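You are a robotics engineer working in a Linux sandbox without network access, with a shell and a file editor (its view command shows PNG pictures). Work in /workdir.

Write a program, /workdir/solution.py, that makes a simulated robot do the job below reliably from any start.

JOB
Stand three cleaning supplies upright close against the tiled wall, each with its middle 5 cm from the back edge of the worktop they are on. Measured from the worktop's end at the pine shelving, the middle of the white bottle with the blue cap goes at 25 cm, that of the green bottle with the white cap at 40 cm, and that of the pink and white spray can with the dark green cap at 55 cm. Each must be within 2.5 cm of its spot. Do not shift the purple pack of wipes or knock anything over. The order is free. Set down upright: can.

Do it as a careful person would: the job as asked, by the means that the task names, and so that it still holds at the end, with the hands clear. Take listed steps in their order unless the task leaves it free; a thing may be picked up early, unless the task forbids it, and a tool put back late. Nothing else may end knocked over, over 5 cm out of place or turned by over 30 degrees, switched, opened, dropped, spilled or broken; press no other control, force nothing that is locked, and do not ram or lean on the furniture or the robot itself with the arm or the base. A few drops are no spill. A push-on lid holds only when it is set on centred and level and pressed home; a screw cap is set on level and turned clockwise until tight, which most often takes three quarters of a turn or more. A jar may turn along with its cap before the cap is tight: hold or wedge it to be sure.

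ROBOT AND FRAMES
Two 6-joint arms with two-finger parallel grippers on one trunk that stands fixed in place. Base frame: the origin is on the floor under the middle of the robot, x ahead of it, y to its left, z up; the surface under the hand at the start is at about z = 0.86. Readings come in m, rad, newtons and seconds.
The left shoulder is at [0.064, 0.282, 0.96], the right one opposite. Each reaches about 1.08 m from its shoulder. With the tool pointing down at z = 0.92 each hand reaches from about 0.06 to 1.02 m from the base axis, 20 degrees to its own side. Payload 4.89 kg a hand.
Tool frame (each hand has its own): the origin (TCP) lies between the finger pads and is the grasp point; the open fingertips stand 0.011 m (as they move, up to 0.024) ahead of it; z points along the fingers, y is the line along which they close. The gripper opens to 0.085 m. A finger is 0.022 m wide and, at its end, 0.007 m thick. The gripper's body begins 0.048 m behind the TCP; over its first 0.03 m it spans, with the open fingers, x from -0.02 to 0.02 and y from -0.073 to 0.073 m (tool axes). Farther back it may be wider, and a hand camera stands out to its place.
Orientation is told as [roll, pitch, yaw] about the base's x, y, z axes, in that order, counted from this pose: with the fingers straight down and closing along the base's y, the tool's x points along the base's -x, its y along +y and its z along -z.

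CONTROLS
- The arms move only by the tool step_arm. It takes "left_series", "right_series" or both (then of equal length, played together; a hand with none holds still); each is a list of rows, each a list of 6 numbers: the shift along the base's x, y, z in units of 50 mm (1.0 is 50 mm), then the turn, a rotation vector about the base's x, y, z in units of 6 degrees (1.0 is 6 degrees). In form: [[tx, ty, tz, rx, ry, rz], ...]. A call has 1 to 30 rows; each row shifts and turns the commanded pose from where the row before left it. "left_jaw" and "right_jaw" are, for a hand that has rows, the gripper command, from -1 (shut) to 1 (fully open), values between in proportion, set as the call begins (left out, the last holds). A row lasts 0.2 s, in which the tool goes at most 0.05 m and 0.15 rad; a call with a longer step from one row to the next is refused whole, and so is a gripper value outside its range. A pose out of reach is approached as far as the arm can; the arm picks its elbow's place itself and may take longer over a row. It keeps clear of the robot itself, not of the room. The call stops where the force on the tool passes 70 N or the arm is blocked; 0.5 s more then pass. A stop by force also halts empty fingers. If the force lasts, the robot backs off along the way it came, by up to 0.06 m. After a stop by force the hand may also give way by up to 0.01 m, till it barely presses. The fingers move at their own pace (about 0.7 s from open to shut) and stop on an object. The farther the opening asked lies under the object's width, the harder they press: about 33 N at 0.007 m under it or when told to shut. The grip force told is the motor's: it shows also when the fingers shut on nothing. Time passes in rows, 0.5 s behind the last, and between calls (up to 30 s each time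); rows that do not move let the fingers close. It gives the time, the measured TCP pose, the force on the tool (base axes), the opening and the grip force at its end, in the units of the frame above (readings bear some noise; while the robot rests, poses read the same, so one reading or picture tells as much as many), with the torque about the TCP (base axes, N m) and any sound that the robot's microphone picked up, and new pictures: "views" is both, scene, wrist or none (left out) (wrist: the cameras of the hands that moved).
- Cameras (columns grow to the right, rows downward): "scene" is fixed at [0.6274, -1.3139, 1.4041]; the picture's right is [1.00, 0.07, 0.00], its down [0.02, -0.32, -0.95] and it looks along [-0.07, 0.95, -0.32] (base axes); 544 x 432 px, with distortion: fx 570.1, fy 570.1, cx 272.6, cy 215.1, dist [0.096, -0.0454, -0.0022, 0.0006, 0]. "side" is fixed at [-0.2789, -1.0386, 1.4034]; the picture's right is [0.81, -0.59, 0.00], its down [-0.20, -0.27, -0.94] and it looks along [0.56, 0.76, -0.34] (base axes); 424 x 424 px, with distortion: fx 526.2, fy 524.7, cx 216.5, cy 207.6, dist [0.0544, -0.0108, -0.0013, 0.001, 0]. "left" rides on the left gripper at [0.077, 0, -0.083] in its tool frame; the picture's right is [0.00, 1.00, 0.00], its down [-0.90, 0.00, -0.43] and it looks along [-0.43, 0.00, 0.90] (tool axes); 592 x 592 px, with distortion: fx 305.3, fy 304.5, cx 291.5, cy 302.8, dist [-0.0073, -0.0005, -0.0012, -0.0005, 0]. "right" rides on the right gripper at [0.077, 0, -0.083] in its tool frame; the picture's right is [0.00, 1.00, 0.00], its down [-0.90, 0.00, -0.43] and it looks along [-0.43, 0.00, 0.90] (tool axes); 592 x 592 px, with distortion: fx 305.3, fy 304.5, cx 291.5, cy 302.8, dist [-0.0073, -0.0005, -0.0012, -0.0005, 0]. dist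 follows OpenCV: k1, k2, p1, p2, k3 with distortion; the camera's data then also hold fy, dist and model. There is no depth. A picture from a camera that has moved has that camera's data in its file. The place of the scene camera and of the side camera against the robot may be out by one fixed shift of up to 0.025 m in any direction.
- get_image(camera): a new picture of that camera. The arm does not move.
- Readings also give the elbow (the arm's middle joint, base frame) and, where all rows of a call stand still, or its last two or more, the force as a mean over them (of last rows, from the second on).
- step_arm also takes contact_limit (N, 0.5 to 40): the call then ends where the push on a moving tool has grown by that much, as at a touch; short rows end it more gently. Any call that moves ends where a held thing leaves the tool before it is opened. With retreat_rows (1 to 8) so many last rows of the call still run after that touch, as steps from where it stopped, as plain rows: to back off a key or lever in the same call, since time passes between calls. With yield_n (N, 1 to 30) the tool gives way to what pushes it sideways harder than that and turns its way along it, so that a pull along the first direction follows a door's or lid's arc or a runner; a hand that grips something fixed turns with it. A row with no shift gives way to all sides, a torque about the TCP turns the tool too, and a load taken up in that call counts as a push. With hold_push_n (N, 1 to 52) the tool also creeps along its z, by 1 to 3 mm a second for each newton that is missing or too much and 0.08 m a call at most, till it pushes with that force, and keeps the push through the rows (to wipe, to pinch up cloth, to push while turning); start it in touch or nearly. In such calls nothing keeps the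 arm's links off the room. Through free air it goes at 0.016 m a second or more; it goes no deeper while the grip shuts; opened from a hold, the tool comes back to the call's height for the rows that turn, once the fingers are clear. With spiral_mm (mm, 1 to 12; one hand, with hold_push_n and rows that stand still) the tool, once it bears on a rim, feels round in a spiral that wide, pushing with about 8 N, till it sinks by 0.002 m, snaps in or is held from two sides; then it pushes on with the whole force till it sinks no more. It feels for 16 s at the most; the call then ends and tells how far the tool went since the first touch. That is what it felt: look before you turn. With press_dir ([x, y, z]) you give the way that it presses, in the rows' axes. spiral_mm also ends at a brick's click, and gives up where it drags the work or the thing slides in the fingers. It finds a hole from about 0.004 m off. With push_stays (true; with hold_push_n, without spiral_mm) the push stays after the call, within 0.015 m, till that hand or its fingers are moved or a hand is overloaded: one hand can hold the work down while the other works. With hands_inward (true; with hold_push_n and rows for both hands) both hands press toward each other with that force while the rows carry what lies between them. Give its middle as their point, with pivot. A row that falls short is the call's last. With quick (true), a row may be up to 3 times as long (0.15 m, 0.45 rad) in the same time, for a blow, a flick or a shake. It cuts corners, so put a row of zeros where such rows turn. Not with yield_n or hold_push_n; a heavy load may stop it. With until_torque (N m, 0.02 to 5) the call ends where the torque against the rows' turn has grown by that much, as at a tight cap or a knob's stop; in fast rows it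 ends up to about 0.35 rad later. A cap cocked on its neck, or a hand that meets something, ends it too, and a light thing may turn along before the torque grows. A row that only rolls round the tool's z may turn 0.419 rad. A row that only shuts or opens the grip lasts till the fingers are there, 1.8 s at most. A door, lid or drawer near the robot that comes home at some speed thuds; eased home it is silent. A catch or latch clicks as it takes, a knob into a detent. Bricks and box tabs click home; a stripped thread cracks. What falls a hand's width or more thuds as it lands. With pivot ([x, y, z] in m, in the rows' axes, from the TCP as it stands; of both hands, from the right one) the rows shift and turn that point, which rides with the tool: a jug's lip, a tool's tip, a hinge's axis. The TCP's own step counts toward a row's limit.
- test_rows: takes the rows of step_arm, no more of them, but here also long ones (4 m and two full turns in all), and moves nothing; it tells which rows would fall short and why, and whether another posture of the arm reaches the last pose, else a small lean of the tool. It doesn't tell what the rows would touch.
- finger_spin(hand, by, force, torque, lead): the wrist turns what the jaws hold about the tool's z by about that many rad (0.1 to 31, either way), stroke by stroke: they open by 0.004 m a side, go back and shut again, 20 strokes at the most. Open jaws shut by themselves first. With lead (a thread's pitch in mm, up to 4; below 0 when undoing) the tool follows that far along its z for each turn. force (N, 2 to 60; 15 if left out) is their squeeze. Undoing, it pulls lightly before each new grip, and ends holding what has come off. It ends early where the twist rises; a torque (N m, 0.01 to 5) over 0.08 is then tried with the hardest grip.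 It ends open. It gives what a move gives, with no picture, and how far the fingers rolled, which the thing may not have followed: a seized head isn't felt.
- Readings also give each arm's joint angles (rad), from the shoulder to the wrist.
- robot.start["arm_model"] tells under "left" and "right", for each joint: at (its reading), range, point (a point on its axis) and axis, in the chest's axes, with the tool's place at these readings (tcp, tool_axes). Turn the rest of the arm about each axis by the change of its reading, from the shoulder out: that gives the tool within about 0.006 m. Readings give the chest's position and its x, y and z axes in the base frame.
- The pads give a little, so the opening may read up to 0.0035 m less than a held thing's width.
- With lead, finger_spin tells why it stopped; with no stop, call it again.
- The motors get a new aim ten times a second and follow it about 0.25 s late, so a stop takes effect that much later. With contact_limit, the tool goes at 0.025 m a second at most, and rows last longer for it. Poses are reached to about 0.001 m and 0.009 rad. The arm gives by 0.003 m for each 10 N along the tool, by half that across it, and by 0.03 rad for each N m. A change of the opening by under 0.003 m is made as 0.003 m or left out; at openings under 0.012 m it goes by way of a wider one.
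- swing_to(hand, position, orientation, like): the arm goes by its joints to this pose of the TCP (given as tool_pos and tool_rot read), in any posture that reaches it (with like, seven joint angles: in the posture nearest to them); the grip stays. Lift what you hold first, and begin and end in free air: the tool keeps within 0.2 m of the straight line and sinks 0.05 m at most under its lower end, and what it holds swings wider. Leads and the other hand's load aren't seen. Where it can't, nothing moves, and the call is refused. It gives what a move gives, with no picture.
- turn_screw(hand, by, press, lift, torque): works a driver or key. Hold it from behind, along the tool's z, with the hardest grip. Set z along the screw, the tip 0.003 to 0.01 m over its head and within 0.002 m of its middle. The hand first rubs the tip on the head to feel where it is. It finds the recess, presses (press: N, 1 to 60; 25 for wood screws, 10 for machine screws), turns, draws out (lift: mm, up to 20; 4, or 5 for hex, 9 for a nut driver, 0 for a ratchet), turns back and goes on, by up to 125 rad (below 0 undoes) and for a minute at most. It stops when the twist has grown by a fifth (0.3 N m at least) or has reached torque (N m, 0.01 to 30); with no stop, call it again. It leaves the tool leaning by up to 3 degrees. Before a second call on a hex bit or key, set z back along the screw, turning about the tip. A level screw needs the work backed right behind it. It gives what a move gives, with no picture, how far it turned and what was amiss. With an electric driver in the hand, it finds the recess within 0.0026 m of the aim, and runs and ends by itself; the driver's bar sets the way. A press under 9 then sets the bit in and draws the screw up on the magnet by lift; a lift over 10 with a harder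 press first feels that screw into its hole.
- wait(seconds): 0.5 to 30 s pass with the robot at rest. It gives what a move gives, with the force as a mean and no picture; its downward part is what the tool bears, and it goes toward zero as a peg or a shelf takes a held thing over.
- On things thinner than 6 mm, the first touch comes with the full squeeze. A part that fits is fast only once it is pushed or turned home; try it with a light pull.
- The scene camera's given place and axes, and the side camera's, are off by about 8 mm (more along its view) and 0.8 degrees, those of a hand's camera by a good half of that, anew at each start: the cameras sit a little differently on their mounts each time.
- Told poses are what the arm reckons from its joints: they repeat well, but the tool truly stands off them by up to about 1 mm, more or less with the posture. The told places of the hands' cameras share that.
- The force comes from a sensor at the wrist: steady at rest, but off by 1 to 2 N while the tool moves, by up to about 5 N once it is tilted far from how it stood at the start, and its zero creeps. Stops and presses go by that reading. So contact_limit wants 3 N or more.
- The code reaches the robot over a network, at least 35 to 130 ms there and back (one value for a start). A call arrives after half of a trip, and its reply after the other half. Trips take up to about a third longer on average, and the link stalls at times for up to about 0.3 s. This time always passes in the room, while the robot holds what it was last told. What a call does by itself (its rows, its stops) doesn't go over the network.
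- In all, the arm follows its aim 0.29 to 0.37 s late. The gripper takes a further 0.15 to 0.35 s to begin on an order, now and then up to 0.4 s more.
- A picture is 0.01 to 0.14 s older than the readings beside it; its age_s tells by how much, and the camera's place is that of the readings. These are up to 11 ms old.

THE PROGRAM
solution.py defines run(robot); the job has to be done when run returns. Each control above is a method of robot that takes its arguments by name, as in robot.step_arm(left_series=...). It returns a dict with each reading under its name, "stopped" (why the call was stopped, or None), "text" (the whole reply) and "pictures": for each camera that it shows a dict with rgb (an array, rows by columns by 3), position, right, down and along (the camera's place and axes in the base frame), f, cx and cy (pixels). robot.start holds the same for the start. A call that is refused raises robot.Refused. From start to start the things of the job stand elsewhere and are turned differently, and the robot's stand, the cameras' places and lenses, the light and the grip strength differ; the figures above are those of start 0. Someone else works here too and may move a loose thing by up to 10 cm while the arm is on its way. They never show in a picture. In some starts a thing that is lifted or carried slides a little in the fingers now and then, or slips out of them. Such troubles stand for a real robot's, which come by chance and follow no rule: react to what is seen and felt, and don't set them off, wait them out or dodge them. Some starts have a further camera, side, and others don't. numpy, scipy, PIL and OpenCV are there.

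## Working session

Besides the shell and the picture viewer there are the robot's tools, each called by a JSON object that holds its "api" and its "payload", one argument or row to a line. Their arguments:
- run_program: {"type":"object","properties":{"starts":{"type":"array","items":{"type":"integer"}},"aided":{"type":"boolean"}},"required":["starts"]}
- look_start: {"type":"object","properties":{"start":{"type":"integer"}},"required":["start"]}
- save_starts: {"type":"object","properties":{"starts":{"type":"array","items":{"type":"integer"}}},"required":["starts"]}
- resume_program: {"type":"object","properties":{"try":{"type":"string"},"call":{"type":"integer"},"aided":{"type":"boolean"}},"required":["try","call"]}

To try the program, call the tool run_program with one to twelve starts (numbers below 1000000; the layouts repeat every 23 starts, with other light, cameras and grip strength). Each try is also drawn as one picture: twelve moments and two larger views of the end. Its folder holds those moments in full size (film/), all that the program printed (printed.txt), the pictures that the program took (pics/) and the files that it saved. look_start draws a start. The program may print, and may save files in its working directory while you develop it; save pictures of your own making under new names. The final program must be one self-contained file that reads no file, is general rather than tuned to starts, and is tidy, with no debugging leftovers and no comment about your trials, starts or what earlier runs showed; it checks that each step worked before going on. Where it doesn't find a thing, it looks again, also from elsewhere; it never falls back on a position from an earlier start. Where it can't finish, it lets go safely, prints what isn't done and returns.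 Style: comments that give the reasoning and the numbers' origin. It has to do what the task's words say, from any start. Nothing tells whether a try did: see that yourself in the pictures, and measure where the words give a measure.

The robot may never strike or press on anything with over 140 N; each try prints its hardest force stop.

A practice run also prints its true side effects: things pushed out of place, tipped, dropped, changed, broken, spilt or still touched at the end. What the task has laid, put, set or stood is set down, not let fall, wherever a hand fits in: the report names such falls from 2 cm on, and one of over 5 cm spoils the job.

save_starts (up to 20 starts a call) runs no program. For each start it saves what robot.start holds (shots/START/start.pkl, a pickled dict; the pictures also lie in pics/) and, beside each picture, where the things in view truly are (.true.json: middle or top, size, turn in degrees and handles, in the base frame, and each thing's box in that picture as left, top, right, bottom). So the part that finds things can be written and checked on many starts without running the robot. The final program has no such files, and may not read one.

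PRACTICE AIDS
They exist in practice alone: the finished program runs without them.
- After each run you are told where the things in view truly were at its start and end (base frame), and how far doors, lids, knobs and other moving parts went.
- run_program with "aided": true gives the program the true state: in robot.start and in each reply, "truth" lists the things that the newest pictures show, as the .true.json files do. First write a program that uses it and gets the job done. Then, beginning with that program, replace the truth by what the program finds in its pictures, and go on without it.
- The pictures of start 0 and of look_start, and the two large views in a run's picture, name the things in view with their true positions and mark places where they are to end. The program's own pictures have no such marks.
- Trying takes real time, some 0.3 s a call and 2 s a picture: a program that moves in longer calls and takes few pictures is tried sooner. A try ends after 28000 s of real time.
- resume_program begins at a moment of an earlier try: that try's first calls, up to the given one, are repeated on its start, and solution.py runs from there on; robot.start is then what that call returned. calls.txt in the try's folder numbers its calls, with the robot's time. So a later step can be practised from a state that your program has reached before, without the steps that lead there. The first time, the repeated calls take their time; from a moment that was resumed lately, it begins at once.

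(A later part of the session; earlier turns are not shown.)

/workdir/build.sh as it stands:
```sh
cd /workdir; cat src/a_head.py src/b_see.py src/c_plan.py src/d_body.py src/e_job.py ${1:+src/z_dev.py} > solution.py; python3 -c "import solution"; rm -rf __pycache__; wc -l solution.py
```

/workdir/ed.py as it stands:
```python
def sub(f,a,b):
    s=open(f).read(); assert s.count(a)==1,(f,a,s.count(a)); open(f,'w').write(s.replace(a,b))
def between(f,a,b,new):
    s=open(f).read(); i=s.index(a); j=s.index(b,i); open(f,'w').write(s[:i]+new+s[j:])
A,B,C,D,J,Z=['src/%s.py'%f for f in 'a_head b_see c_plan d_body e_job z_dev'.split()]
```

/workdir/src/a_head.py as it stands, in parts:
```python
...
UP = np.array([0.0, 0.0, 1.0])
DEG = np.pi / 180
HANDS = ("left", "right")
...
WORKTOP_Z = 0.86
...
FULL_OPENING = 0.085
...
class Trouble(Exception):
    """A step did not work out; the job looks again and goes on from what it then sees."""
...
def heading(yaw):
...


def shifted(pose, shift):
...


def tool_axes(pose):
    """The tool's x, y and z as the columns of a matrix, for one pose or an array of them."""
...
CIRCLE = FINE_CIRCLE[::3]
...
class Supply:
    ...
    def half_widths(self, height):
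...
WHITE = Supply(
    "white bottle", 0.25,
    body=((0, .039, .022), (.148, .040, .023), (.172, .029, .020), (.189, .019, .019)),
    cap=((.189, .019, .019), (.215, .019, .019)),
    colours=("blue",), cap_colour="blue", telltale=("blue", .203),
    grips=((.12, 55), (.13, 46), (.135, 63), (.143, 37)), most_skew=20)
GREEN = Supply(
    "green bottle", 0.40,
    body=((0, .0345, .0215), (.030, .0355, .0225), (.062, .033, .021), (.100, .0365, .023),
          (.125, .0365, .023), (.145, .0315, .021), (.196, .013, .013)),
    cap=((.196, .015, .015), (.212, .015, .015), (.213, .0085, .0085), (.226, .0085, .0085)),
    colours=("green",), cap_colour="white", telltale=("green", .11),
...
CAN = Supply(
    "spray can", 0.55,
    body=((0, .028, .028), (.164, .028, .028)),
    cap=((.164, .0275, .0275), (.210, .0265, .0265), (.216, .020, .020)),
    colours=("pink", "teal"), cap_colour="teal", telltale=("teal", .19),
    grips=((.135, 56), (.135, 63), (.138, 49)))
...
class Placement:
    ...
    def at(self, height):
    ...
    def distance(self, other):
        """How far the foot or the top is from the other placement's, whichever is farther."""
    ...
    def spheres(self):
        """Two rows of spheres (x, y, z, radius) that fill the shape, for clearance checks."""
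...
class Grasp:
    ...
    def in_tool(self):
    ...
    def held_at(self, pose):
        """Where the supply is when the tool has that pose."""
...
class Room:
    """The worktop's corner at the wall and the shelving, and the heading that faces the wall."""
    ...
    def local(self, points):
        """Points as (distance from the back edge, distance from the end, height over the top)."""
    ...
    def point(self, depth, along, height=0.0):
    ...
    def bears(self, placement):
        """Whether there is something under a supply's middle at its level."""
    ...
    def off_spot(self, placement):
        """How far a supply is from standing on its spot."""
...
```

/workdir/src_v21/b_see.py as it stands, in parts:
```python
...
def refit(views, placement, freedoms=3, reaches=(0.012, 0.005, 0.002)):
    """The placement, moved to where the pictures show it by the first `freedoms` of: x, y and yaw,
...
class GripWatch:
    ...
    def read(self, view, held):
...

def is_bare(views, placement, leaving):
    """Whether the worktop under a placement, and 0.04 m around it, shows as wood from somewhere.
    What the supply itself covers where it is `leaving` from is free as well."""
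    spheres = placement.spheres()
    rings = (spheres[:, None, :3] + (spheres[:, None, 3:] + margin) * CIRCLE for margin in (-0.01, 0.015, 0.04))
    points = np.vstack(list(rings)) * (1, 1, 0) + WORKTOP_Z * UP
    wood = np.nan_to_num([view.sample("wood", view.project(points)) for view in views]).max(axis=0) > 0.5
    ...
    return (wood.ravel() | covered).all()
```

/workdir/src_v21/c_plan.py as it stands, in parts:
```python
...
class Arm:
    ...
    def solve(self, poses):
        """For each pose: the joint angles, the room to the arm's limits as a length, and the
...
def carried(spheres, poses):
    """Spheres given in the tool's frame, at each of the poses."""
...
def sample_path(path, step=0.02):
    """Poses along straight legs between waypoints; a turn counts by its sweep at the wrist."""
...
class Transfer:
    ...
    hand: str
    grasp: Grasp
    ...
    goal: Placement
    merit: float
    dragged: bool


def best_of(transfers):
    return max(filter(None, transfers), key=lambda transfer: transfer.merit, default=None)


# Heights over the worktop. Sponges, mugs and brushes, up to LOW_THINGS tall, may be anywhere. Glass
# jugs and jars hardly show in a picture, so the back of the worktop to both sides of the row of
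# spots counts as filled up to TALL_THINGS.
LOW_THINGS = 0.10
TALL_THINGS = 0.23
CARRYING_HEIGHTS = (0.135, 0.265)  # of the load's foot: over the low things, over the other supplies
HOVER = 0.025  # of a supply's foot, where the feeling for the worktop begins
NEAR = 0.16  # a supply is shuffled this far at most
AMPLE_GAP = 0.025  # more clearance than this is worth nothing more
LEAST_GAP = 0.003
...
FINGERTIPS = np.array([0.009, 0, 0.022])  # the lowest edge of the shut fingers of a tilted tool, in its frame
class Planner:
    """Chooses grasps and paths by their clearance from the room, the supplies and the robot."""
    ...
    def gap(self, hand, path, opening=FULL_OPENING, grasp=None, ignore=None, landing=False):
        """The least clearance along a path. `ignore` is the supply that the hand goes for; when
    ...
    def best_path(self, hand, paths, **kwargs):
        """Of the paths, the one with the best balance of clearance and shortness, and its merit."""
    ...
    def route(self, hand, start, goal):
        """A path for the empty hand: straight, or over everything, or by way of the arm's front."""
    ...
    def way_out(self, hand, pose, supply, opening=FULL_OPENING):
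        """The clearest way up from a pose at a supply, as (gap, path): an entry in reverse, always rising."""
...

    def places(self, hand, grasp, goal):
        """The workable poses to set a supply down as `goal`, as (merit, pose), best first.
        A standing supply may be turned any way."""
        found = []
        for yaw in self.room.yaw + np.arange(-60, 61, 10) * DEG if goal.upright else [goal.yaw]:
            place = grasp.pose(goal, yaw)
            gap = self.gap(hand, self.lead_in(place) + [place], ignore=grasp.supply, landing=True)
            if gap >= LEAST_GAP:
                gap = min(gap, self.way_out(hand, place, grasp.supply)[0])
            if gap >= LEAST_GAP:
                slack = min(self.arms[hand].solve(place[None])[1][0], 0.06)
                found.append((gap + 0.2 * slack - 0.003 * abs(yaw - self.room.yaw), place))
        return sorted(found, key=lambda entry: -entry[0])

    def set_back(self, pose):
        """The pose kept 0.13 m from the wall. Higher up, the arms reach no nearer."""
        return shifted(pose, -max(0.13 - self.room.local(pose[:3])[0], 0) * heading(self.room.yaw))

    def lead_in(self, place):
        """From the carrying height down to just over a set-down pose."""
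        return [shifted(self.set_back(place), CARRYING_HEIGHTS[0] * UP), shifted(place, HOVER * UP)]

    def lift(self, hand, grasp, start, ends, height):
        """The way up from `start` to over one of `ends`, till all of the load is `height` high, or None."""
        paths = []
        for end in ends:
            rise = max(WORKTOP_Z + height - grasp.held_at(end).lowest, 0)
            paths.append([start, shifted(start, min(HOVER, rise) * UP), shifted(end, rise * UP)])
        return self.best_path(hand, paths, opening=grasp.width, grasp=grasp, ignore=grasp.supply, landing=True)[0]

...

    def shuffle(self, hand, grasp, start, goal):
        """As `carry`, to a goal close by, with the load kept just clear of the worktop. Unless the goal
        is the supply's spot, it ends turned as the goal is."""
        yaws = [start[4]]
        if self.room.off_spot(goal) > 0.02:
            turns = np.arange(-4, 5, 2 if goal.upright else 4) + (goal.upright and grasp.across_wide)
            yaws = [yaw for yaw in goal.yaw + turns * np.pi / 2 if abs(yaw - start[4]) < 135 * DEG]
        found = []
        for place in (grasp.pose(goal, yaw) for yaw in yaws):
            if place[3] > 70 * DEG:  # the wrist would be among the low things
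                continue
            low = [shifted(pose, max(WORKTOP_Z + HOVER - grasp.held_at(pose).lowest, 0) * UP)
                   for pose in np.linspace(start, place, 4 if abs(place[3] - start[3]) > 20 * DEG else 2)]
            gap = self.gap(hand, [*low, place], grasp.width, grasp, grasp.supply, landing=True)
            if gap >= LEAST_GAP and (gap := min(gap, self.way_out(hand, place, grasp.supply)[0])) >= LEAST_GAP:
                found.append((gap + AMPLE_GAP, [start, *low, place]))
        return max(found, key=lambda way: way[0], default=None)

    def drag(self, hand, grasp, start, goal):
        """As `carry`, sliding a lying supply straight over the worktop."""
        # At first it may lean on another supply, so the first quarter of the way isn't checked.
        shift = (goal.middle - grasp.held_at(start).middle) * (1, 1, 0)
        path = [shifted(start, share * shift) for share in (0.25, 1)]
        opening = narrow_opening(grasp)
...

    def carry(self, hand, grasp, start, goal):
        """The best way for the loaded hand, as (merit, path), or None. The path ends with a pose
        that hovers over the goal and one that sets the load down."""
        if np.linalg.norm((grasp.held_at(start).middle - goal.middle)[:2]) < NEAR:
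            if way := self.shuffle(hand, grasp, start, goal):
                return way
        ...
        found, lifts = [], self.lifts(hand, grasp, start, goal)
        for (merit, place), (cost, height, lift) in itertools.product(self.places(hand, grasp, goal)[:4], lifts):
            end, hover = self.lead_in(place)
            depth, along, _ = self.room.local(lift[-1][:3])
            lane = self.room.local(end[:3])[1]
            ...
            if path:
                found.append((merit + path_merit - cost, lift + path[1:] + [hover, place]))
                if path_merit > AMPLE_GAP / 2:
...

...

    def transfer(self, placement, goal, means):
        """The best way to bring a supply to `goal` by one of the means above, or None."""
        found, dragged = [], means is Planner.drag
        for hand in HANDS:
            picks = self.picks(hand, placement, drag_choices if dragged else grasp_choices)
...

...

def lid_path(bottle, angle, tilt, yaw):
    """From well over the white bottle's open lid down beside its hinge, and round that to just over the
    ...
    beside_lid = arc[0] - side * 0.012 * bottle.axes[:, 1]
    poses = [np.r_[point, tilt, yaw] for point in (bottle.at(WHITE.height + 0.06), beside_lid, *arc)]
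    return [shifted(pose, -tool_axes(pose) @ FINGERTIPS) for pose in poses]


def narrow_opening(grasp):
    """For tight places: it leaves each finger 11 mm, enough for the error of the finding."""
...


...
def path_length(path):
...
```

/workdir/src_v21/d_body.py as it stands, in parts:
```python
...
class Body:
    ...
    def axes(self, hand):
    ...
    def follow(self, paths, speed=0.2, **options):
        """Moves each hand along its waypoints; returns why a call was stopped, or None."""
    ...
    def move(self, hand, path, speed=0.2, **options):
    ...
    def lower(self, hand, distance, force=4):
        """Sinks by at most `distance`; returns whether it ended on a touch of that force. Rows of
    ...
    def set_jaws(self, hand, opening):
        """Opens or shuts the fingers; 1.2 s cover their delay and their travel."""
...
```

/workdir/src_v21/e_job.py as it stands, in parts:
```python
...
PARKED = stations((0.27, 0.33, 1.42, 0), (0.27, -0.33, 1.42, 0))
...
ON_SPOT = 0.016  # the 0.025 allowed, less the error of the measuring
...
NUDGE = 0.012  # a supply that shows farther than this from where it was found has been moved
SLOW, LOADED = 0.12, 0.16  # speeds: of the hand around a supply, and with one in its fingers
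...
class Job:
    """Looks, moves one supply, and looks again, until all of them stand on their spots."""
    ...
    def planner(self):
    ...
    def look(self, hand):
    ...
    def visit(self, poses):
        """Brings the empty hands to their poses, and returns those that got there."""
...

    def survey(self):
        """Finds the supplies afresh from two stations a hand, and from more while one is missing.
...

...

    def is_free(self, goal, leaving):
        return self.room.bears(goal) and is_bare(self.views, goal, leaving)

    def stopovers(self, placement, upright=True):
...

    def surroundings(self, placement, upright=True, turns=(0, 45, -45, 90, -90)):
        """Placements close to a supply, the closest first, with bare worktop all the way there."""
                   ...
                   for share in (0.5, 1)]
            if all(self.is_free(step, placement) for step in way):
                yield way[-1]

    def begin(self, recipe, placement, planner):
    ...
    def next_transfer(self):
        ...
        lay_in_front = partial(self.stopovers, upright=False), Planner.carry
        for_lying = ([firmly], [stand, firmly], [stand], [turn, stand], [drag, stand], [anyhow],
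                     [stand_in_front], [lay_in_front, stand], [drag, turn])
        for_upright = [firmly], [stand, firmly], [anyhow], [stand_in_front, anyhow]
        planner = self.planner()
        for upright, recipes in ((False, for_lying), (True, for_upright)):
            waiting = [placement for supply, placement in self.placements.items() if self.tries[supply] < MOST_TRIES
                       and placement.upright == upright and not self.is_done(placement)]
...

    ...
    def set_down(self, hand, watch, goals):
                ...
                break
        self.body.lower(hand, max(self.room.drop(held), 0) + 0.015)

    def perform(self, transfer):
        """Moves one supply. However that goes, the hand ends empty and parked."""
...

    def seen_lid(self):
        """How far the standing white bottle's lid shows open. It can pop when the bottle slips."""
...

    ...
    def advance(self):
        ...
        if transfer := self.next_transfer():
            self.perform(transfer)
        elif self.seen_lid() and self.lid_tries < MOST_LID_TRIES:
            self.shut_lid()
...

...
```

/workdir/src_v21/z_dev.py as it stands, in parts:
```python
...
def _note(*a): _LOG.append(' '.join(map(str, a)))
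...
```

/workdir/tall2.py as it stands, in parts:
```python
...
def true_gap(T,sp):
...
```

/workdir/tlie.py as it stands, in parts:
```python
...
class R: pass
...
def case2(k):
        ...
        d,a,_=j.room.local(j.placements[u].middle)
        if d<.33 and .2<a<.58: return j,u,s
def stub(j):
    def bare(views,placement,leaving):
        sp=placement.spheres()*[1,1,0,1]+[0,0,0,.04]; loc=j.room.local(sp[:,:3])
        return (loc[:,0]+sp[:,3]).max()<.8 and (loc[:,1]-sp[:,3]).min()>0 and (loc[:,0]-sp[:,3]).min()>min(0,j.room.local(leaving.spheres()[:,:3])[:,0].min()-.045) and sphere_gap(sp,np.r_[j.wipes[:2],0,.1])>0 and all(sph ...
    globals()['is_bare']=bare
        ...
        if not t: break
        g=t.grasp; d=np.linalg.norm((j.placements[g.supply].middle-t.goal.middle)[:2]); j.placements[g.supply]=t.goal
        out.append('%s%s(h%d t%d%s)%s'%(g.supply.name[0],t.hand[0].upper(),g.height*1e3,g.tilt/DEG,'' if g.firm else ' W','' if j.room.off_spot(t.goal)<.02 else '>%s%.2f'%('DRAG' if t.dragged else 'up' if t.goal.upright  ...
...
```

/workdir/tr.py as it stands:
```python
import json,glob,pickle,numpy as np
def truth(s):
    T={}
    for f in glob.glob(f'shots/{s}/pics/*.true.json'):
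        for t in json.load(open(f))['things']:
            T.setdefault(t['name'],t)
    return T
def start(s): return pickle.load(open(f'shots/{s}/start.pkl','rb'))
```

```bash
cd /workdir && nproc && cat > /tmp/g.py <<'E'
import sys; sys.argv=['x','k']; exec(open('/workdir/tlie.py').read())
r=R(); r.start=start(8); j=Job(r); j.room=Room(1.041,.347,0); j.body.poses=lambda:dict(PARKED)
P=j.planner()
for d,a in ((.04,.25),(.04,.4),(.04,.55),(.04,.65),(.127,.525),(.25,.5)):
  for h in HANDS:
    best=[]
    for t in (15,20,25,30,35,40,45,50):
      for y in range(-60,61,15):
        on=np.r_[j.room.point(d,a,.045),t*DEG,y*DEG]; on=shifted(on,-tool_axes(on)@FINGERTIPS)
        g=P.gap(h,[on],0,landing=True); best.append((round(g,3),t,y,P.last))
    best.sort(key=lambda b:-b[0]); print(d,a,h,sum(b[0]>.003 for b in best),[b[:3] for b in best[:5]],best[0][3])
E
python3 /tmp/g.py
```

```text
2
0.04 0.25 left 0 [(-0.001, 30, -60), (-0.002, 25, -45), (-0.004, 30, 15), (-0.008, 25, 0), (-0.008, 30, 0)] ('reach', -0.001, 0, 1, 0.0)
0.04 0.25 right 0 [(-0.004, 45, 30), (-0.004, 50, 30), (-0.013, 50, 45), (-0.014, 50, 15), (-0.018, 40, 30)] ('reach', -0.004, 0, 1, 0.0)
0.04 0.4 left 0 [(-0.001, 40, -15), (-0.003, 40, -45), (-0.004, 50, 0), (-0.005, 45, 0), (-0.017, 50, -15)] ('reach', -0.0, 0, 1, 0.0)
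0.04 0.4 right 14 [(0.025, 35, 15), (0.025, 40, 0), (0.025, 40, 15), (0.025, 45, -15), (0.022, 45, 0)] [0.03  0.165 0.265 0.64    inf 0.03  0.063 0.169 0.067 0.027 0.361 0.451 0.226 0.041]
0.04 0.55 left 0 [(-0.048, 50, -30), (-0.049, 50, -45), (-0.058, 50, -15), (-0.059, 45, -30), (-0.061, 45, -45)] ('reach', -0.048, 0, 1, 0.0)
0.04 0.55 right 8 [(0.025, 45, -30), (0.023, 50, -45), (0.022, 45, -45), (0.017, 40, -30), (0.016, 40, -45)] [0.056 0.166 0.265 0.614   inf 0.032 0.063 0.175 0.072 0.029 0.41  0.5   0.28  0.026]
0.04 0.65 left 0 [(-0.106, 50, -45), (-0.108, 50, -30), (-0.117, 50, -60), (-0.118, 45, -45), (-0.119, 45, -30)] ('reach', -0.106, 0, 1, 0.0)
0.04 0.65 right 1 [(0.007, 50, -60), (-0.001, 15, -15), (-0.001, 20, 60), (-0.002, 15, -30), (-0.002, 15, 0)] [0.02  0.167 0.265 0.65    inf 0.012 0.051 0.221 0.053 0.024 0.425 0.515 0.292 0.007]
0.127 0.525 left 5 [(0.023, 45, -45), (0.02, 45, -30), (0.016, 45, -15), (0.014, 40, -30), (0.013, 40, -45)] [0.027 0.165 0.265 0.643   inf 0.023 0.063 0.109 0.083 0.116 0.089 0.121 0.025 0.164]
0.127 0.525 right 29 [(0.025, 15, -45), (0.025, 20, -60), (0.025, 20, -45), (0.025, 25, -60), (0.025, 25, -45)] [0.038 0.167 0.265 0.632   inf 0.05  0.064 0.138 0.078 0.095 0.425 0.515 0.29  0.031]
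0.25 0.5 left 17 [(0.025, 15, -60), (0.025, 15, -45), (0.025, 20, -60), (0.025, 25, -60), (0.022, 15, -30)] [0.025 0.167 0.265 0.645   inf 0.068 0.064 0.044 0.106 0.21  0.119 0.135 0.105 0.177]
0.25 0.5 right 30 [(0.025, 15, -60), (0.025, 15, -45), (0.025, 20, -60), (0.025, 25, -60), (0.022, 15, -30)] [0.067 0.165 0.265 0.545   inf 0.106 0.064 0.044 0.118 0.21  0.385 0.475 0.25  0.058]
```

```bash
cd /workdir && (for a in 1000 1010 1020 1030; do OMP_NUM_THREADS=1 timeout 500 python3 tlie.py $a $((a+10)) > /tmp/base_$a.txt & done; wait); cat /tmp/base_10*.txt
```

```text
ok   1000 L10 bk0.99 green d0.27 a0.38 y117 others []: gR(h100 t58 W)>up0.10 sR(h138 t49) gR(h130 t36) 59s
ok   1001 L20 bk0.99 green d0.23 a0.41 y-104 others ['w']: gL(h100 t52 W)>up0.05 gL(h105 t50) 27s
ok   1002 L18 bk1.04 white d0.22 a0.28 y75 others []: wL(h100 t90 W)>lie0.10 wL(h112 t65 W)>up0.15 gR(h105 t50) sR(h135 t56) wR(h120 t55) 99s
ok   1003 L17 bk0.99 green d0.25 a0.23 y41 others ['w', 's']: gR(h100 t90 W)>lie0.05 gR(h100 t58 W)>up0.10 gL(h105 t50) 64s
ok   1004 L20 bk0.99 green d0.20 a0.29 y147 others []: gL(h100 t90 W)>lie0.05 gL(h100 t58 W)>up0.05 gL(h105 t50) 57s
ok   1005 L10 bk0.99 white d0.18 a0.42 y75 others ['s']: wL(h100 t65 W)>up0.05 wL(h143 t37) 20s
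ok   1006 L17 bk0.99 green d0.28 a0.31 y79 others ['s']: gR(h100 t65 W)>up0.10 gR(h130 t36) 24s
ok   1007 L21 bk0.99 spray d0.19 a0.34 y-118 others []: sR(h100 t52) 2s
ok   1008 L3 bk0.99 spray d0.26 a0.35 y-144 others ['w']: sL(h100 t52) 1s
ok   1009 L5 bk0.99 green d0.28 a0.36 y-41 others []: gL(h100 t58 W)>up0.05 sR(h138 t49) gR(h117 t43) 28s
ok   1010 L10 bk0.99 spray d0.27 a0.29 y-169 others ['g']: sR(h100 t52) 5s
ok   1011 L20 bk0.99 spray d0.13 a0.32 y172 others ['w']: sR(h112 t52)>lie0.10 sR(h100 t52)>up0.15 sL(h138 t49) 47s
ok   1012 L3 bk0.99 white d0.31 a0.50 y-105 others ['s']: wL(h100 t65 W)>up0.05 gL(h105 t50) wL(h143 t37) 44s
ok   1013 L17 bk0.99 spray d0.15 a0.26 y4 others []: sR(h100 t115)>lie0.15 sR(h100 t52) 34s
ok   1014 L11 bk0.99 spray d0.14 a0.28 y94 others []: sL(h100 t90)>lie0.10 sL(h100 t52) 52s
ok   1015 L10 bk0.99 white d0.23 a0.42 y-38 others []: wR(h100 t65 W)>up0.05 wL(h120 t55) 38s
ok   1016 L18 bk1.04 green d0.23 a0.25 y-104 others ['w', 's']: gR(h100 t65 W)>lie0.10 gR(h100 t58 W)>up0.10 gR(h105 t50) 181s
ok   1017 L19 bk0.99 white d0.27 a0.38 y153 others ['s']: wR(h100 t58 W)>up0.10 wL(h143 t37) 17s
ok   1018 L0 bk0.99 white d0.20 a0.50 y132 others ['g']: wR(h100 t52 W)>up0.15 sR(h138 t49) wL(h143 t37) 21s
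ok   1019 L8 bk1.04 spray d0.32 a0.44 y44 others ['w']: sR(h100 t58) 1s
ok   1020 L11 bk0.99 spray d0.14 a0.41 y70 others ['w']: sR(h100 t102)>lie0.05 sL(h112 t58) 37s
ok   1021 L22 bk0.99 spray d0.09 a0.48 y-52 others []: sL(h100 t115)>lie0.15 sL(h100 t65)>up0.05 sR(h138 t49) 48s
ok   1022 L3 bk0.99 white d0.17 a0.39 y-84 others ['s']: wL(h100 t78 W)>lie0.00 wL(h112 t52 W)>up0.05 wL(h120 t55) 52s
ok   1023 L22 bk0.99 white d0.13 a0.31 y130 others []: wL(h100 t90 W)>lie0.05 wL(h112 t65 W)>up0.00 sR(h135 t56) gR(h105 t50) wL(h143 t37) 57s
ok   1024 L3 bk0.99 white d0.16 a0.36 y-97 others []: wL(h100 t78 W)>lie0.05 wL(h100 t52 W)>up0.05 gR(h105 t50) sL(h135 t56) wL(h120 t55) 91s
ok   1025 L9 bk1.04 green d0.28 a0.58 y101 others ['w', 's']: gR(h100 t52 W)>up0.10 gR(h105 t50) 25s
ok   1026 L19 bk0.99 spray d0.21 a0.28 y79 others []: sL(h100 t90)>lie0.05 sL(h112 t58) 23s
ok   1027 L5 bk0.99 white d0.31 a0.57 y75 others ['g']: wR(h100 t58 W)>up0.15 sL(h135 t56) wL(h120 t55) 43s
ok   1028 L15 bk0.99 green d0.25 a0.55 y-172 others []: gL(h100 t58 W)>up0.15 wR(h120 t55) gR(h105 t50) 12s
FAIL 1029 L8 bk1.04 green d0.10 a0.41 y92 others ['s']: wR(h120 t55) 2s
ok   1030 L20 bk0.99 white d0.18 a0.36 y46 others ['g', 's']: wL(h100 t58 W)>up0.00 wL(h143 t37) 28s
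ok   1031 L13 bk0.99 green d0.15 a0.41 y24 others ['w', 's']: gL(h100 t78 W)>lie0.05 gL(h100 t65 W)>up0.05 gL(h130 t36) 26s
ok   1032 L10 bk0.99 white d0.18 a0.57 y95 others ['g']: wR(h100 t52 W)>up0.15 wL(h143 t37) 41s
ok   1033 L1 bk0.99 spray d0.29 a0.38 y-171 others ['w']: sR(h100 t52) 6s
FAIL 1034 L1 bk0.99 spray d0.09 a0.53 y95 others ['w']: gR(h105 t50) 4s
ok   1035 L0 bk0.99 green d0.12 a0.43 y-18 others ['w']: gL(h100 t102 W)>lie0.15 gL(h100 t58 W)>up0.05 gR(h105 t50) 61s
ok   1036 L15 bk0.99 spray d0.20 a0.44 y122 others ['w', 'g']: sR(h100 t52) 3s
FAIL 1037 L18 bk1.04 white d0.10 a0.39 y-55 others ['s']: gR(h105 t50) 5s
ok   1038 L12 bk1.04 spray d0.15 a0.20 y19 others ['g']: sL(h100 t102)>lie0.15 sL(h100 t52) 24s
ok   1039 L10 bk0.99 white d0.13 a0.40 y-11 others []: wR(h100 t102 W)>lie0.10 wR(h100 t65 W)>up0.05 wL(h120 t55) 69s
```

```bash
cd /workdir && python3 - <<'E'
from ed import *
# --- planner: the load is checked on its way down, and kept low over the bare back of the worktop
sub(C,'''    merit: float
    dragged: bool

''','''    merit: float
    dragged: bool


@dataclass(frozen=True, eq=False)
class Stroke:
    """A planned slide of a lying supply under a hand's shut fingertips, and how the supply ends."""
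    hand: str
    path: list
    goal: Placement
    merit: float

''')
sub(C,'''NEAR = 0.16  # a supply is shuffled this far at most
''','''NEAR = 0.16  # a supply is shuffled this far at most, but over the clearing
# Between the tall things, the back of the worktop is bare. From that far off the wall, a load is kept
# so low that it neither falls far nor onto the other supplies if it slips.
CLEARING, RUNWAY = 0.27, 0.19
''')
between(C,'''    def places(self, hand, grasp, goal):''','''    def lift(self, hand''','''    def places(self, hand, grasp, goal):
        """The workable ways to set a supply down as `goal`, as (merit, path from the carrying height), best
        first. A standing supply may be turned any way."""
        found = []
        for yaw in self.room.yaw + np.arange(-60, 61, 10) * DEG if goal.upright else [goal.yaw]:
            place = grasp.pose(goal, yaw)
            slack = min(self.arms[hand].solve(place[None])[1][0], 0.06)
            for cost, path in self.lead_ins(place):
                gap = self.gap(hand, path, grasp.width, grasp, grasp.supply, landing=True)
                if gap >= LEAST_GAP and (gap := min(gap, self.way_out(hand, place, grasp.supply)[0])) >= LEAST_GAP:
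                    found.append((gap - cost + 0.2 * slack - 0.003 * abs(yaw - self.room.yaw), path))
                    break
        return sorted(found, key=lambda entry: -entry[0])

    def set_back(self, pose, depth=0.13):
        """The pose kept that far from the wall. Higher up, the arms reach no nearer than 0.13 m."""
        return shifted(pose, -max(depth - self.room.local(pose[:3])[0], 0) * heading(self.room.yaw))

    def lead_ins(self, place):
        """Ways from the carrying height down to a set-down pose, as (cost, path), best first."""
        high, hover = (shifted(place, height * UP) for height in (CARRYING_HEIGHTS[0], HOVER))
        return [(0, [self.set_back(high, CLEARING), self.set_back(hover, RUNWAY), hover, place]),
                (AMPLE_GAP, [self.set_back(high), hover, place])]

    def in_clearing(self, placement):
        depth, along, _ = self.room.local(placement.middle)
        return depth < CLEARING and WHITE.spot - 0.07 < along < CAN.spot + 0.1

''')
between(C,'''    def shuffle(self''','''    def drag(self''','''    def shuffle(self, hand, grasp, start, goal):
        """As `carry`, to a goal close by, with the load kept just clear of the worktop. Unless the goal
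        is the supply's spot, it ends turned as the goal is."""
        if self.room.off_spot(goal) > 0.02:
            turns = np.arange(-4, 5, 2 if goal.upright else 4) + (goal.upright and grasp.across_wide)
            yaws, depths = [yaw for yaw in goal.yaw + turns * np.pi / 2 if abs(yaw - start[4]) < 135 * DEG], [0]
        else:
            yaws, depths = [start[4], *(self.room.yaw + np.arange(-60, 61, 20) * DEG)], [0, RUNWAY]
        found = []
        for place, depth in itertools.product([grasp.pose(goal, yaw) for yaw in yaws], depths):
            poses = np.linspace(start, self.set_back(place, depth), 4 if abs(place[3] - start[3]) > 20 * DEG else 2)
            low = [shifted(pose, max(WORKTOP_Z + HOVER - grasp.held_at(pose).lowest, 0) * UP)
                   for pose in [*poses, *[place] * (depth > 0)]]
            load = carried(grasp.in_tool().spheres(), np.array(low[1:]))
            # Tilted farther than that, the wrist would be among the low things.
            if place[3] > 70 * DEG or (self.room.local(load[..., :3])[..., 0] < load[..., 3]).any():
                continue
            gap = self.gap(hand, [*low, place], grasp.width, grasp, grasp.supply, landing=True)
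            if gap >= LEAST_GAP and (gap := min(gap, self.way_out(hand, place, grasp.supply)[0])) >= LEAST_GAP:
                found.append((gap + AMPLE_GAP - 0.01 * path_length(low), [start, *low, place]))
        return max(found, key=lambda way: way[0], default=None)

''')
sub(C,'''        if np.linalg.norm((grasp.held_at(start).middle - goal.middle)[:2]) < NEAR:
''','''        held = grasp.held_at(start)
        if np.linalg.norm((held.middle - goal.middle)[:2]) < NEAR or self.in_clearing(held) and self.in_clearing(goal):
''')
sub(C,'''        for (merit, place), (cost, height, lift) in itertools.product(self.places(hand, grasp, goal)[:4], lifts):
            end, hover = self.lead_in(place)
''','''        for (merit, lead_in), (cost, height, lift) in itertools.product(self.places(hand, grasp, goal)[:4], lifts):
            end, *_, place = lead_in
''')
sub(C,"lift + path[1:] + [hover, place]))","lift + path[1:-1] + lead_in))")
sub(C,'''        found, dragged = [], means is Planner.drag
''','''        if means is Planner.rake:
            return self.rake(placement, goal)
        found, dragged = [], means is Planner.drag
''')
sub(C,'''    def transfer(self, placement, goal, means):''','''    def rake(self, placement, goal):
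        """The best stroke that slides a lying supply to `goal`, or None. It needs no room beside the supply,
        so it gets one away from the wall. Drawn far from where its weight acts, the supply swings round."""
        found = []
        for hand, height in itertools.product(HANDS, (0.10, 0.07, 0.13, 0.04)):
            paths = [rake_path(placement, goal, height, tilt * DEG, self.room.yaw + yaw * DEG)
                     for tilt in (30, 40, 50) for yaw in range(-60, 61, 15)]
            path, merit = self.best_path(hand, paths, opening=0, ignore=placement.supply, landing=True)
            if path and self.route(hand, self.hand_poses[hand], path[0]):
                found.append(Stroke(hand, path, goal, merit - 0.3 * abs(height - 0.10)))
        return best_of(found)

    def transfer(self, placement, goal, means):''')
between(C,'''    poses = [np.r_[point, tilt, yaw] for point in (bottle.at''','''def narrow_opening''','''    return fingertip_poses([bottle.at(WHITE.height + 0.06), beside_lid, *arc], tilt, yaw)


def rake_path(placement, goal, height, tilt, yaw):
    """From well over a lying supply down to its top, `height` from its foot, then along with it to `goal`,
    and up. The can would roll from under the fingertips, so they come down behind its top and push it."""
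    supply, axis = placement.supply, placement.axes[:, 2]
    shift = (goal.middle - placement.middle) * (1, 1, 0)
    top = placement.at(height) + supply.half_widths(height)[0 if placement.on_edge else 1] / np.hypot(*axis[:2]) * UP
    if supply.is_round:
        across = heading(placement.yaw + np.pi / 2)
        top -= 0.014 * np.round(across @ shift / np.linalg.norm(shift)) * across
    away = 0.14 * UP - 0.08 * heading(yaw)
    return fingertip_poses([top + away, top, top + shift, top + shift + 0.14 * UP], tilt, yaw)


''')
sub(C,'''def lid_path(bottle''','''def fingertip_poses(points, tilt, yaw):
    """The tool's poses that put the shut fingertips on each of the points."""
    poses = [np.r_[point, tilt, yaw] for point in points]
    return [shifted(pose, -tool_axes(pose) @ FINGERTIPS) for pose in poses]


def lid_path(bottle''')

# --- seeing
sub(B,'''def is_bare(views, placement, leaving):
    """Whether the worktop under a placement, and 0.04 m around it, shows as wood from somewhere.''','''def is_bare(views, placement, leaving, margin):
    """Whether the worktop under a placement, and `margin` around it, shows as wood from somewhere.''')
sub(B,"+ margin) * CIRCLE for margin in (-0.01, 0.015, 0.04))","+ more) * CIRCLE for more in np.linspace(-0.01, margin, 3))")

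# --- job
sub(J,'''    def is_free(self, goal, leaving):
        return self.room.bears(goal) and is_bare(self.views, goal, leaving)
''','''    def is_free(self, goal, leaving, margin=0.04):
        """The usual margin is the room that the open fingers need."""
        return self.room.bears(goal) and is_bare(self.views, goal, leaving, margin)
''')
sub(J,"upright=True, turns=(0, 45, -45, 90, -90)):","upright=True, turns=(0, 45, -45, 90, -90), margin=0.04):")
sub(J,'''            if all(self.is_free(step, placement) for step in way):
                yield way[-1]
''','''            if all(self.is_free(step, placement, margin) for step in way):
                yield way[-1]

    def outlets(self, placement):
        """Placements that bring a lying supply nearer to the middle of the clearing, the nearest first."""
        away = lambda goal: np.linalg.norm((goal.middle - self.room.point(RUNWAY, GREEN.spot))[:2])
        goals = self.surroundings(placement, upright=False, turns=[0], margin=0.005)
        return sorted((goal for goal in goals if away(goal) < away(placement) - 0.02), key=away)
''')
sub(J,'''        for_lying = ([firmly], [stand, firmly], [stand], [turn, stand], [drag, stand], [anyhow],
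                     [stand_in_front], [lay_in_front, stand], [drag, turn])
''','''        for_lying = ([firmly], [stand, firmly], [stand], [turn, stand], [drag, stand], [(self.outlets, Planner.rake)],
                     [anyhow], [stand_in_front], [lay_in_front, stand], [drag, turn])
''')
sub(J,'''            planner = self.planner()
            ways = (planner.carry(hand, watch.grasp, self.body.pose(hand), goal) for goal in goals)
''','''            planner, grasp = self.planner(), watch.grasp
            ways = (planner.carry(hand, grasp, self.body.pose(hand), goal) for goal in goals)
''')
sub(J,'''                break
        self.body.lower(hand, max(self.room.drop''','''                break
            if watch.grasp is grasp:  # it hasn't slid, so something is in the way; the other goals showed bare
                goals = [goal for goal in goals if self.room.off_spot(goal) > ON_SPOT]
        self.body.lower(hand, max(self.room.drop''')
sub(J,'''    def seen_lid(self):''','''    def stroke(self, hand, found, over, top, end):
        """From the pose over a lying supply, aims anew from a picture and slides it as from `top` to `end`."""
        view = self.look(hand)
        if found.distance(refit([view], found, freedoms=2)) > 2 * NUDGE:
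            self.close_views.append(view)
            raise Trouble("it is not where it was")
        aim = refit([*self.views, view], found, reaches=(0.005, 0.002)).middle - found.middle
        self.close_views = []
        self.body.set_jaws(hand, 0)
        self.body.move(hand, [shifted(top, aim + 0.02 * UP)], SLOW, contact_limit=4)
        if not self.body.lower(hand, 0.034):  # they are behind its top, and push it
            return self.body.move(hand, [self.body.pose(hand) + end - top], SLOW, contact_limit=12)
        # Under 12 N the rubber fingertips hold a supply that takes 3 N to slide.
        start = self.body.pose(hand)
        for pose in sample_path([start, start + end - top], step=0.04)[1:]:
            self.body.move(hand, [pose], 0.05, hold_push_n=12, press_dir=[0, 0, -1])

    def rake(self, stroke):
        """Slides one supply. However that goes, the hand ends open and parked."""
        hand, supply = stroke.hand, stroke.goal.supply
        over, top, end, up = stroke.path
        self.tries[supply] += 1
        if self.visit({hand: over}):
            try:
                self.stroke(hand, self.placements[supply], over, top, end)
            except Trouble as trouble:
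                print(f"The {supply.name} needs another try: {trouble}.")
            pose = self.body.pose(hand)
            self.body.follow({hand: [min(over, up, key=lambda high: np.linalg.norm(high - pose))]}, SLOW)
            self.body.set_jaws(hand, FULL_OPENING)
        self.visit(PARKED)

    def seen_lid(self):''')
sub(J,'''            self.perform(transfer)
        elif''','''            (self.rake if isinstance(transfer, Stroke) else self.perform)(transfer)
        elif''')
sub(Z,"def survey(self):","""_rake = Job.rake
def rake(self, s):
    p = self.placements[s.goal.supply]; L = self.room.local
    print('%s %s RAKE t%d y%d' % (p.supply.name[:5], s.hand[0], s.path[0][3]/DEG, s.path[0][4]/DEG), L(p.middle).round(3), int(p.yaw/DEG), 'E'*int(p.on_edge), int(np.arcsin(p.axes[2,2])/DEG), 'at', L(s.path[1][:3]).round(2), '->', L(s.goal.middle)[:2].round(2))
    _note('RAKE'); _rake(self, s)
Job.rake = rake
def survey(self):""")
f='tlie.py'
sub(f,"def bare(views,placement,leaving):\n        sp=placement.spheres()*[1,1,0,1]+[0,0,0,.04]","def bare(views,placement,leaving,margin):\n        sp=placement.spheres()*[1,1,0,1]+[0,0,0,margin]")
sub(f,"sp)>-.02 for p","sp)>-margin/2 for p")
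sub(f,"        g=t.grasp; d=","        if isinstance(t,Stroke):\n            j.placements[t.goal.supply]=t.goal; out.append('RAKE%s(t%d y%d)>%s'%(t.hand[0].upper(),t.path[0][3]/DEG,t.path[0][4]/DEG,j.room.local(t.goal.middle)[:2].round(2))); continue\n        g=t.grasp; d=")
sub(f,"        if d<.33 and .2<a<.58: return j,u,s","        if (d<.33 and .2<a<.58) if k<2000 else d<.14: return j,u,s")
E
sh build.sh dev; cat tall2.py; awk 'length>120' src/[a-e]_*.py
```

```text
1692 solution.py
"""offline: whole sequence, with the true clearance of hand and links to the other things at pick and place"""
import sys; LAY=sys.argv[1:]; sys.argv=['x','k']
exec(open('tlie.py').read())
OWN=('cream cleaner','washing-up','air fresh','kitchen unit','lid')
def true_gap(T,sp):
    best=(1,'')
    for n,t in T.items():
        if n.startswith(OWN) or 'centre' not in t: continue
        if 'size' in t and len(t['size'])==3 and 'foot_top_z' in t:
            a=np.radians(t['yaw']); Rm=np.array([[np.cos(a),-np.sin(a),0],[np.sin(a),np.cos(a),0],[0,0,1]])
            loc=with_radii((sp[:,:3]-[*t['centre'][:2],0])@Rm,sp[:,3]); h=np.array(t['size'])/2
            g=box_gap(loc,(-h[0],-h[1],t['foot_top_z'][0]),(h[0],h[1],t['foot_top_z'][1]))
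        elif 'corners' in t:
            c=np.array(t['corners']); g=box_gap(sp,(*c[:,:2].min(0),.86),(*c[:,:2].max(0),t['top_z']))
        else: continue
        best=min(best,(g,n))
    return best
for s in map(int,LAY):
    T=truth(s); w=T['kitchen unit worktop']['top']; r=R(); r.start=start(s)
    j=Job(r); j.room=Room(w[0]+.4,w[1]+.65,0); j.placements={u:true_placement(globals(),u,T) for u in SUPPLIES}
    j.body.poses=lambda:dict(PARKED); j.wipes=np.array(T['pack of floor wipes']['centre']); stub(j); out=[]; t0=time.time()
    for n in range(9):
        t=j.next_transfer()
        if not t: break
        g=t.grasp; p=j.placements[g.supply]
        way=j.planner().carry(t.hand,g,t.entry[-1],t.goal) if j.room.off_spot(t.goal)<.02 else None
        poses=sample_path(t.entry)
        if way: poses=np.vstack([poses,sample_path(way[1])])
        sp=np.concatenate([j.arms[t.hand].solve(poses)[2],carried(hand_spheres(t.opening),poses)],axis=1).reshape(-1,4)
        tg=true_gap(T,sp)
        j.placements[g.supply]=t.goal; d=np.linalg.norm((p.middle-t.goal.middle)[:2])
        out.append('%s%s(d%.2f h%d t%d%s m%.3f%s)%s'%(g.supply.name[0],t.hand[0].upper(),j.room.local(p.middle)[0],g.height*1e3,g.tilt/DEG,'' if g.firm else ' W',t.merit,' !%s %.3f'%(tg[1],tg[0]) if tg[0]<.015 else '','' if j.room.off_spot(t.goal)<.02 else '>%s d%.2f'%('DRAG' if t.dragged else 'up' if t.goal.upright else 'lie',d)))
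    print(s,'ok' if all(j.room.off_spot(p)<.02 for p in j.placements.values()) else 'FAIL','x%.2f'%j.room.x,*out,'%.0fs'%(time.time()-t0),flush=True)
```

```bash
cd /workdir && python3 - <<'E'
from ed import *
sub('tall2.py',"        tg=true_gap(T,sp)\n","        tg=true_gap(T,sp)\n        if way and j.room.local(way[1][-3][:3])[2]-j.room.local(way[1][-1][:3])[2]>.05: out.append('HIGH')\n")
E
(OMP_NUM_THREADS=1 python3 tall2.py $(seq 0 11) > /tmp/a1.txt & OMP_NUM_THREADS=1 python3 tall2.py $(seq 12 22) > /tmp/a2.txt; wait); cat /tmp/a1.txt /tmp/a2.txt
```

```text
0 ok x0.99 gR(d0.67 h105 t50 m0.074) sR(d0.54 h135 t56 m0.067) wR(d0.45 h120 t55 m0.068 !wooden scrubbing brush 0.008) 8s
1 ok x0.99 gR(d0.60 h105 t50 m0.074) sL(d0.57 h135 t56 m0.063) wR(d0.42 h120 t55 m0.064 !wooden scrubbing brush 0.009) 10s
2 ok x0.99 gR(d0.53 h105 t50 m0.070) sR(d0.56 h135 t56 m0.063) wR(d0.75 h120 t55 m0.047) 17s
3 ok x0.99 wL(d0.87 h100 t52 W m0.025) gL(d0.59 h105 t50 m0.075) sL(d0.61 h135 t56 m0.070) 5s
4 ok x1.04 gR(d0.67 h105 t50 m0.074) wR(d0.57 h120 t55 m0.061) sR(d0.67 h135 t56 m0.056) 9s
5 ok x0.99 sR(d0.76 h138 t49 m0.062) wL(d0.53 h143 t37 m0.055) gR(d0.70 h105 t50 m0.055) 9s
6 ok x0.99 gR(d0.44 h105 t50 m0.072 !wooden scrubbing brush 0.001) sR(d0.57 h138 t49 m0.065) wR(d0.71 h120 t55 m0.047) 13s
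7 ok x0.99 wL(d0.61 h120 t55 m0.059) gL(d0.71 h105 t50 m0.073) sR(d0.57 h138 t49 m0.066) 11s
8 ok x1.04 gR(d0.77 h105 t50 m0.063) sR(d0.58 h135 t56 m0.059) wR(d0.74 h120 t55 m0.052) 10s
9 ok x1.04 gR(d0.19 h100 t78 W m0.096)>lie d0.05 gR(d0.23 h100 t58 W m0.097)>up d0.10 gR(d0.32 h117 t43 m0.055) sR(d0.60 h135 t56 m0.061) wR(d0.72 h120 t55 m0.060) 39s
10 ok x0.99 gR(d0.74 h105 t50 m0.052) sR(d0.66 h138 t49 m0.065) wR(d0.75 h120 t55 m0.047) 14s
11 ok x0.99 sR(d0.67 h135 t56 m0.065) gR(d0.54 h105 t50 m0.075) wR(d0.55 h120 t55 m0.031) 18s
12 ok x1.04 gR(d0.66 h105 t50 m0.066) sR(d0.65 h135 t56 m0.062) wL(d0.49 h143 t37 W m0.087)>up d0.05 wL(d0.49 h143 t37 m0.057) 24s
13 ok x0.99 sL(d0.73 h135 t56 m0.072) gL(d0.72 h105 t50 m0.017) wL(d0.46 h130 t46 W m0.083 !wooden scrubbing brush 0.015)>up d0.05 wL(d0.46 h130 t46 m0.059) 31s
14 ok x0.99 wR(d0.50 h120 t55 m0.044) sR(d0.53 h135 t56 m0.063) gR(d0.73 h105 t50 m0.054) 10s
15 ok x0.99 gL(d0.72 h105 t50 m0.065) wR(d0.58 h120 t55 m0.074) sR(d0.53 h135 t56 m0.066) 10s
16 ok x1.04 gL(d0.75 h105 t50 m0.062) sR(d0.66 h135 t56 m0.062) wL(d0.54 h120 t55 m0.061) 9s
17 ok x0.99 sR(d0.60 h135 t56 m0.065) gR(d0.58 h130 t36 m0.036) wR(d0.76 h120 t55 m0.054) 10s
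18 ok x1.04 gR(d0.75 h105 t50 m0.069) sR(d0.70 h135 t56 m0.065) wR(d0.49 h120 t55 m0.053) 11s
19 ok x0.99 sR(d0.74 h138 t49 m0.062) gR(d0.59 h105 t50 m0.053) wR(d0.53 h120 t55 m0.056) 7s
20 ok x0.99 gL(d0.72 h105 t50 m0.073) sR(d0.76 h135 t56 m0.060) wL(d0.55 h130 t46 m0.053) 10s
21 ok x0.99 wR(d0.57 h120 t55 m0.070) sR(d0.58 h135 t56 m0.064) gL(d0.72 h105 t50 W m0.105)>up d0.05 gL(d0.68 h105 t50 m0.060) 22s
22 ok x0.99 gR(d0.65 h105 t50 m0.074) sL(d0.55 h135 t56 m0.072) wL(d0.56 h143 t37 m0.047) 8s
```

```bash
cd /workdir && (OMP_NUM_THREADS=1 timeout 560 python3 tlie.py k 1029 1034 1037 $(seq 2000 2012) > /tmp/b1.txt & OMP_NUM_THREADS=1 timeout 560 python3 tlie.py 2013 2030 > /tmp/b2.txt; wait); cat /tmp/b1.txt /tmp/b2.txt
```

```text
ok   1029 L8 bk1.04 green d0.10 a0.41 y92 others ['s']: RAKER(t29 y-29)>[0.2  0.42] gR(h100 t78 W)>lie0.05 gR(h100 t52 W)>up0.10 gR(h117 t43) 58s
ok   1034 L1 bk0.99 spray d0.09 a0.53 y95 others ['w']: RAKER(t29 y-45)>[0.21 0.44] sR(h100 t58) 3s
ok   1037 L18 bk1.04 white d0.10 a0.39 y-55 others ['s']: RAKER(t29 y45)>[0.2  0.37] wL(h100 t102 W)>lie0.05 wR(h112 t65 W)>up0.05 wR(h120 t55) 106s
ok   2000 L2 bk0.99 green d0.13 a0.29 y148 others ['w']: gL(h200 t-100 W)>DRAG0.05 gR(h100 t52 W)>up0.15 sR(h135 t56) gR(h130 t36) 18s
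ok   2001 L16 bk1.04 white d0.12 a0.40 y-41 others []: wL(h100 t102 W)>lie0.10 wL(h100 t65 W)>up0.05 wL(h143 t37) 40s
ok   2002 L11 bk0.99 white d0.14 a0.63 y-27 others ['g', 's']: wR(h25 t70 W)>DRAG0.15 wR(h100 t65 W)>up0.00 wL(h143 t37) 15s
ok   2003 L17 bk0.99 spray d0.11 a0.26 y87 others ['g']: RAKER(t29 y45)>[0.22 0.36] sR(h112 t65) 3s
ok   2004 L10 bk0.99 green d0.09 a0.36 y130 others ['w']: gL(h112 t78 W)>lie0.10 gL(h100 t65 W)>up0.05 gR(h105 t50) 22s
ok   2005 L20 bk0.99 green d0.14 a0.47 y45 others []: RAKEL(t29 y29)>[0.21 0.4 ] gL(h100 t58 W)>up0.05 wL(h130 t46) sL(h135 t56) gR(h105 t50) 24s
ok   2006 L18 bk1.04 green d0.13 a0.56 y91 others []: RAKER(t50 y-45)>[0.13 0.41] RAKER(t29 y-29)>[0.18 0.41] gR(h100 t102 W)>lie0.10 gR(h100 t52 W)>up0.10 sR(h135 t56) gR(h117 t43) 72s
ok   2007 L16 bk1.04 green d0.12 a0.44 y35 others ['s']: gR(h25 t90 W)>DRAG0.15 gL(h112 t65 W)>up0.05 wL(h120 t55) gL(h117 t43) 20s
ok   2008 L6 bk0.99 spray d0.09 a0.41 y-121 others []: sR(h200 t-90)>DRAG0.10 sR(h100 t58) 26s
ok   2009 L13 bk0.99 green d0.14 a0.36 y26 others ['s']: gL(h100 t78 W)>lie0.05 gL(h100 t65 W)>up0.00 gL(h117 t43) 18s
ok   2010 L21 bk0.99 spray d0.12 a0.60 y-164 others ['g']: sR(h200 t-110)>DRAG0.15 sL(h100 t58)>up0.15 sR(h138 t49) 15s
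ok   2011 L12 bk1.04 spray d0.11 a0.58 y114 others []: sL(h200 t-59)>DRAG0.10 sR(h100 t58) 14s
ok   2012 L9 bk1.04 spray d0.13 a0.50 y94 others ['w', 'g']: RAKER(t40 y-29)>[0.2  0.44] sR(h100 t58) 3s
ok   2013 L17 bk0.99 spray d0.11 a0.42 y100 others ['g']: RAKER(t29 y0)>[0.19 0.37] sR(h100 t58) 3s
ok   2014 L13 bk0.99 spray d0.07 a0.42 y-112 others ['w']: RAKEL(t29 y-14)>[0.17 0.38] sL(h100 t52) 2s
ok   2015 L5 bk0.99 green d0.12 a0.33 y144 others []: gL(h100 t90 W)>lie0.05 gL(h100 t58 W)>up0.00 sR(h138 t49) gL(h130 t36) 53s
ok   2016 L2 bk0.99 green d0.14 a0.52 y-131 others ['s']: gR(h200 t-110 W)>DRAG0.15 gR(h100 t58 W)>up0.00 gR(h130 t36) 37s
ok   2017 L6 bk0.99 white d0.14 a0.27 y-97 others []: wR(h112 t52 W)>lie0.15 wL(h100 t52 W)>up0.15 sR(h138 t49) wL(h143 t37) 136s
ok   2018 L4 bk1.04 green d0.13 a0.56 y-94 others []: RAKER(t50 y-59)>[0.23 0.45] gR(h100 t90 W)>lie0.05 gR(h100 t58 W)>up0.10 gR(h105 t50) 72s
ok   2019 L21 bk0.99 green d0.10 a0.37 y-76 others []: RAKER(t29 y-29)>[0.2 0.4] gR(h100 t65 W)>up0.05 sR(h138 t49) gL(h105 t50) 20s
ok   2020 L20 bk0.99 white d0.13 a0.25 y-59 others ['s']: wL(h112 t90 W)>lie0.10 wL(h100 t65 W)>up0.05 gR(h105 t50) wL(h143 t37) 38s
ok   2021 L2 bk0.99 spray d0.11 a0.41 y-47 others []: sL(h25 t100)>DRAG0.15 sR(h112 t65) 7s
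ok   2022 L11 bk0.99 white d0.07 a0.34 y98 others ['s']: RAKER(t29 y45)>[0.22 0.37] wR(h100 t65 W)>up0.15 gR(h105 t50) wL(h143 t37) 14s
ok   2023 L7 bk0.99 green d0.12 a0.40 y21 others ['w']: gR(h100 t102 W)>lie0.10 gL(h100 t65 W)>up0.05 gR(h105 t50) 33s
ok   2024 L1 bk0.99 green d0.13 a0.24 y-16 others ['s']: gL(h200 t100 W)>DRAG0.15 gL(h100 t65 W)>up0.05 gR(h130 t36) 25s
ok   2025 L1 bk0.99 green d0.10 a0.56 y-74 others ['w']: RAKER(t50 y-45)>[0.14 0.42] gL(h100 t102 W)>lie0.10 gR(h100 t65 W)>up0.05 gL(h105 t50) 44s
ok   2026 L6 bk0.99 white d0.09 a0.31 y-80 others ['s']: RAKEL(t29 y29)>[0.17 0.43] wR(h100 t78 W)>lie0.05 wR(h100 t65 W)>up0.15 gL(h105 t50) wL(h143 t37) 57s
```

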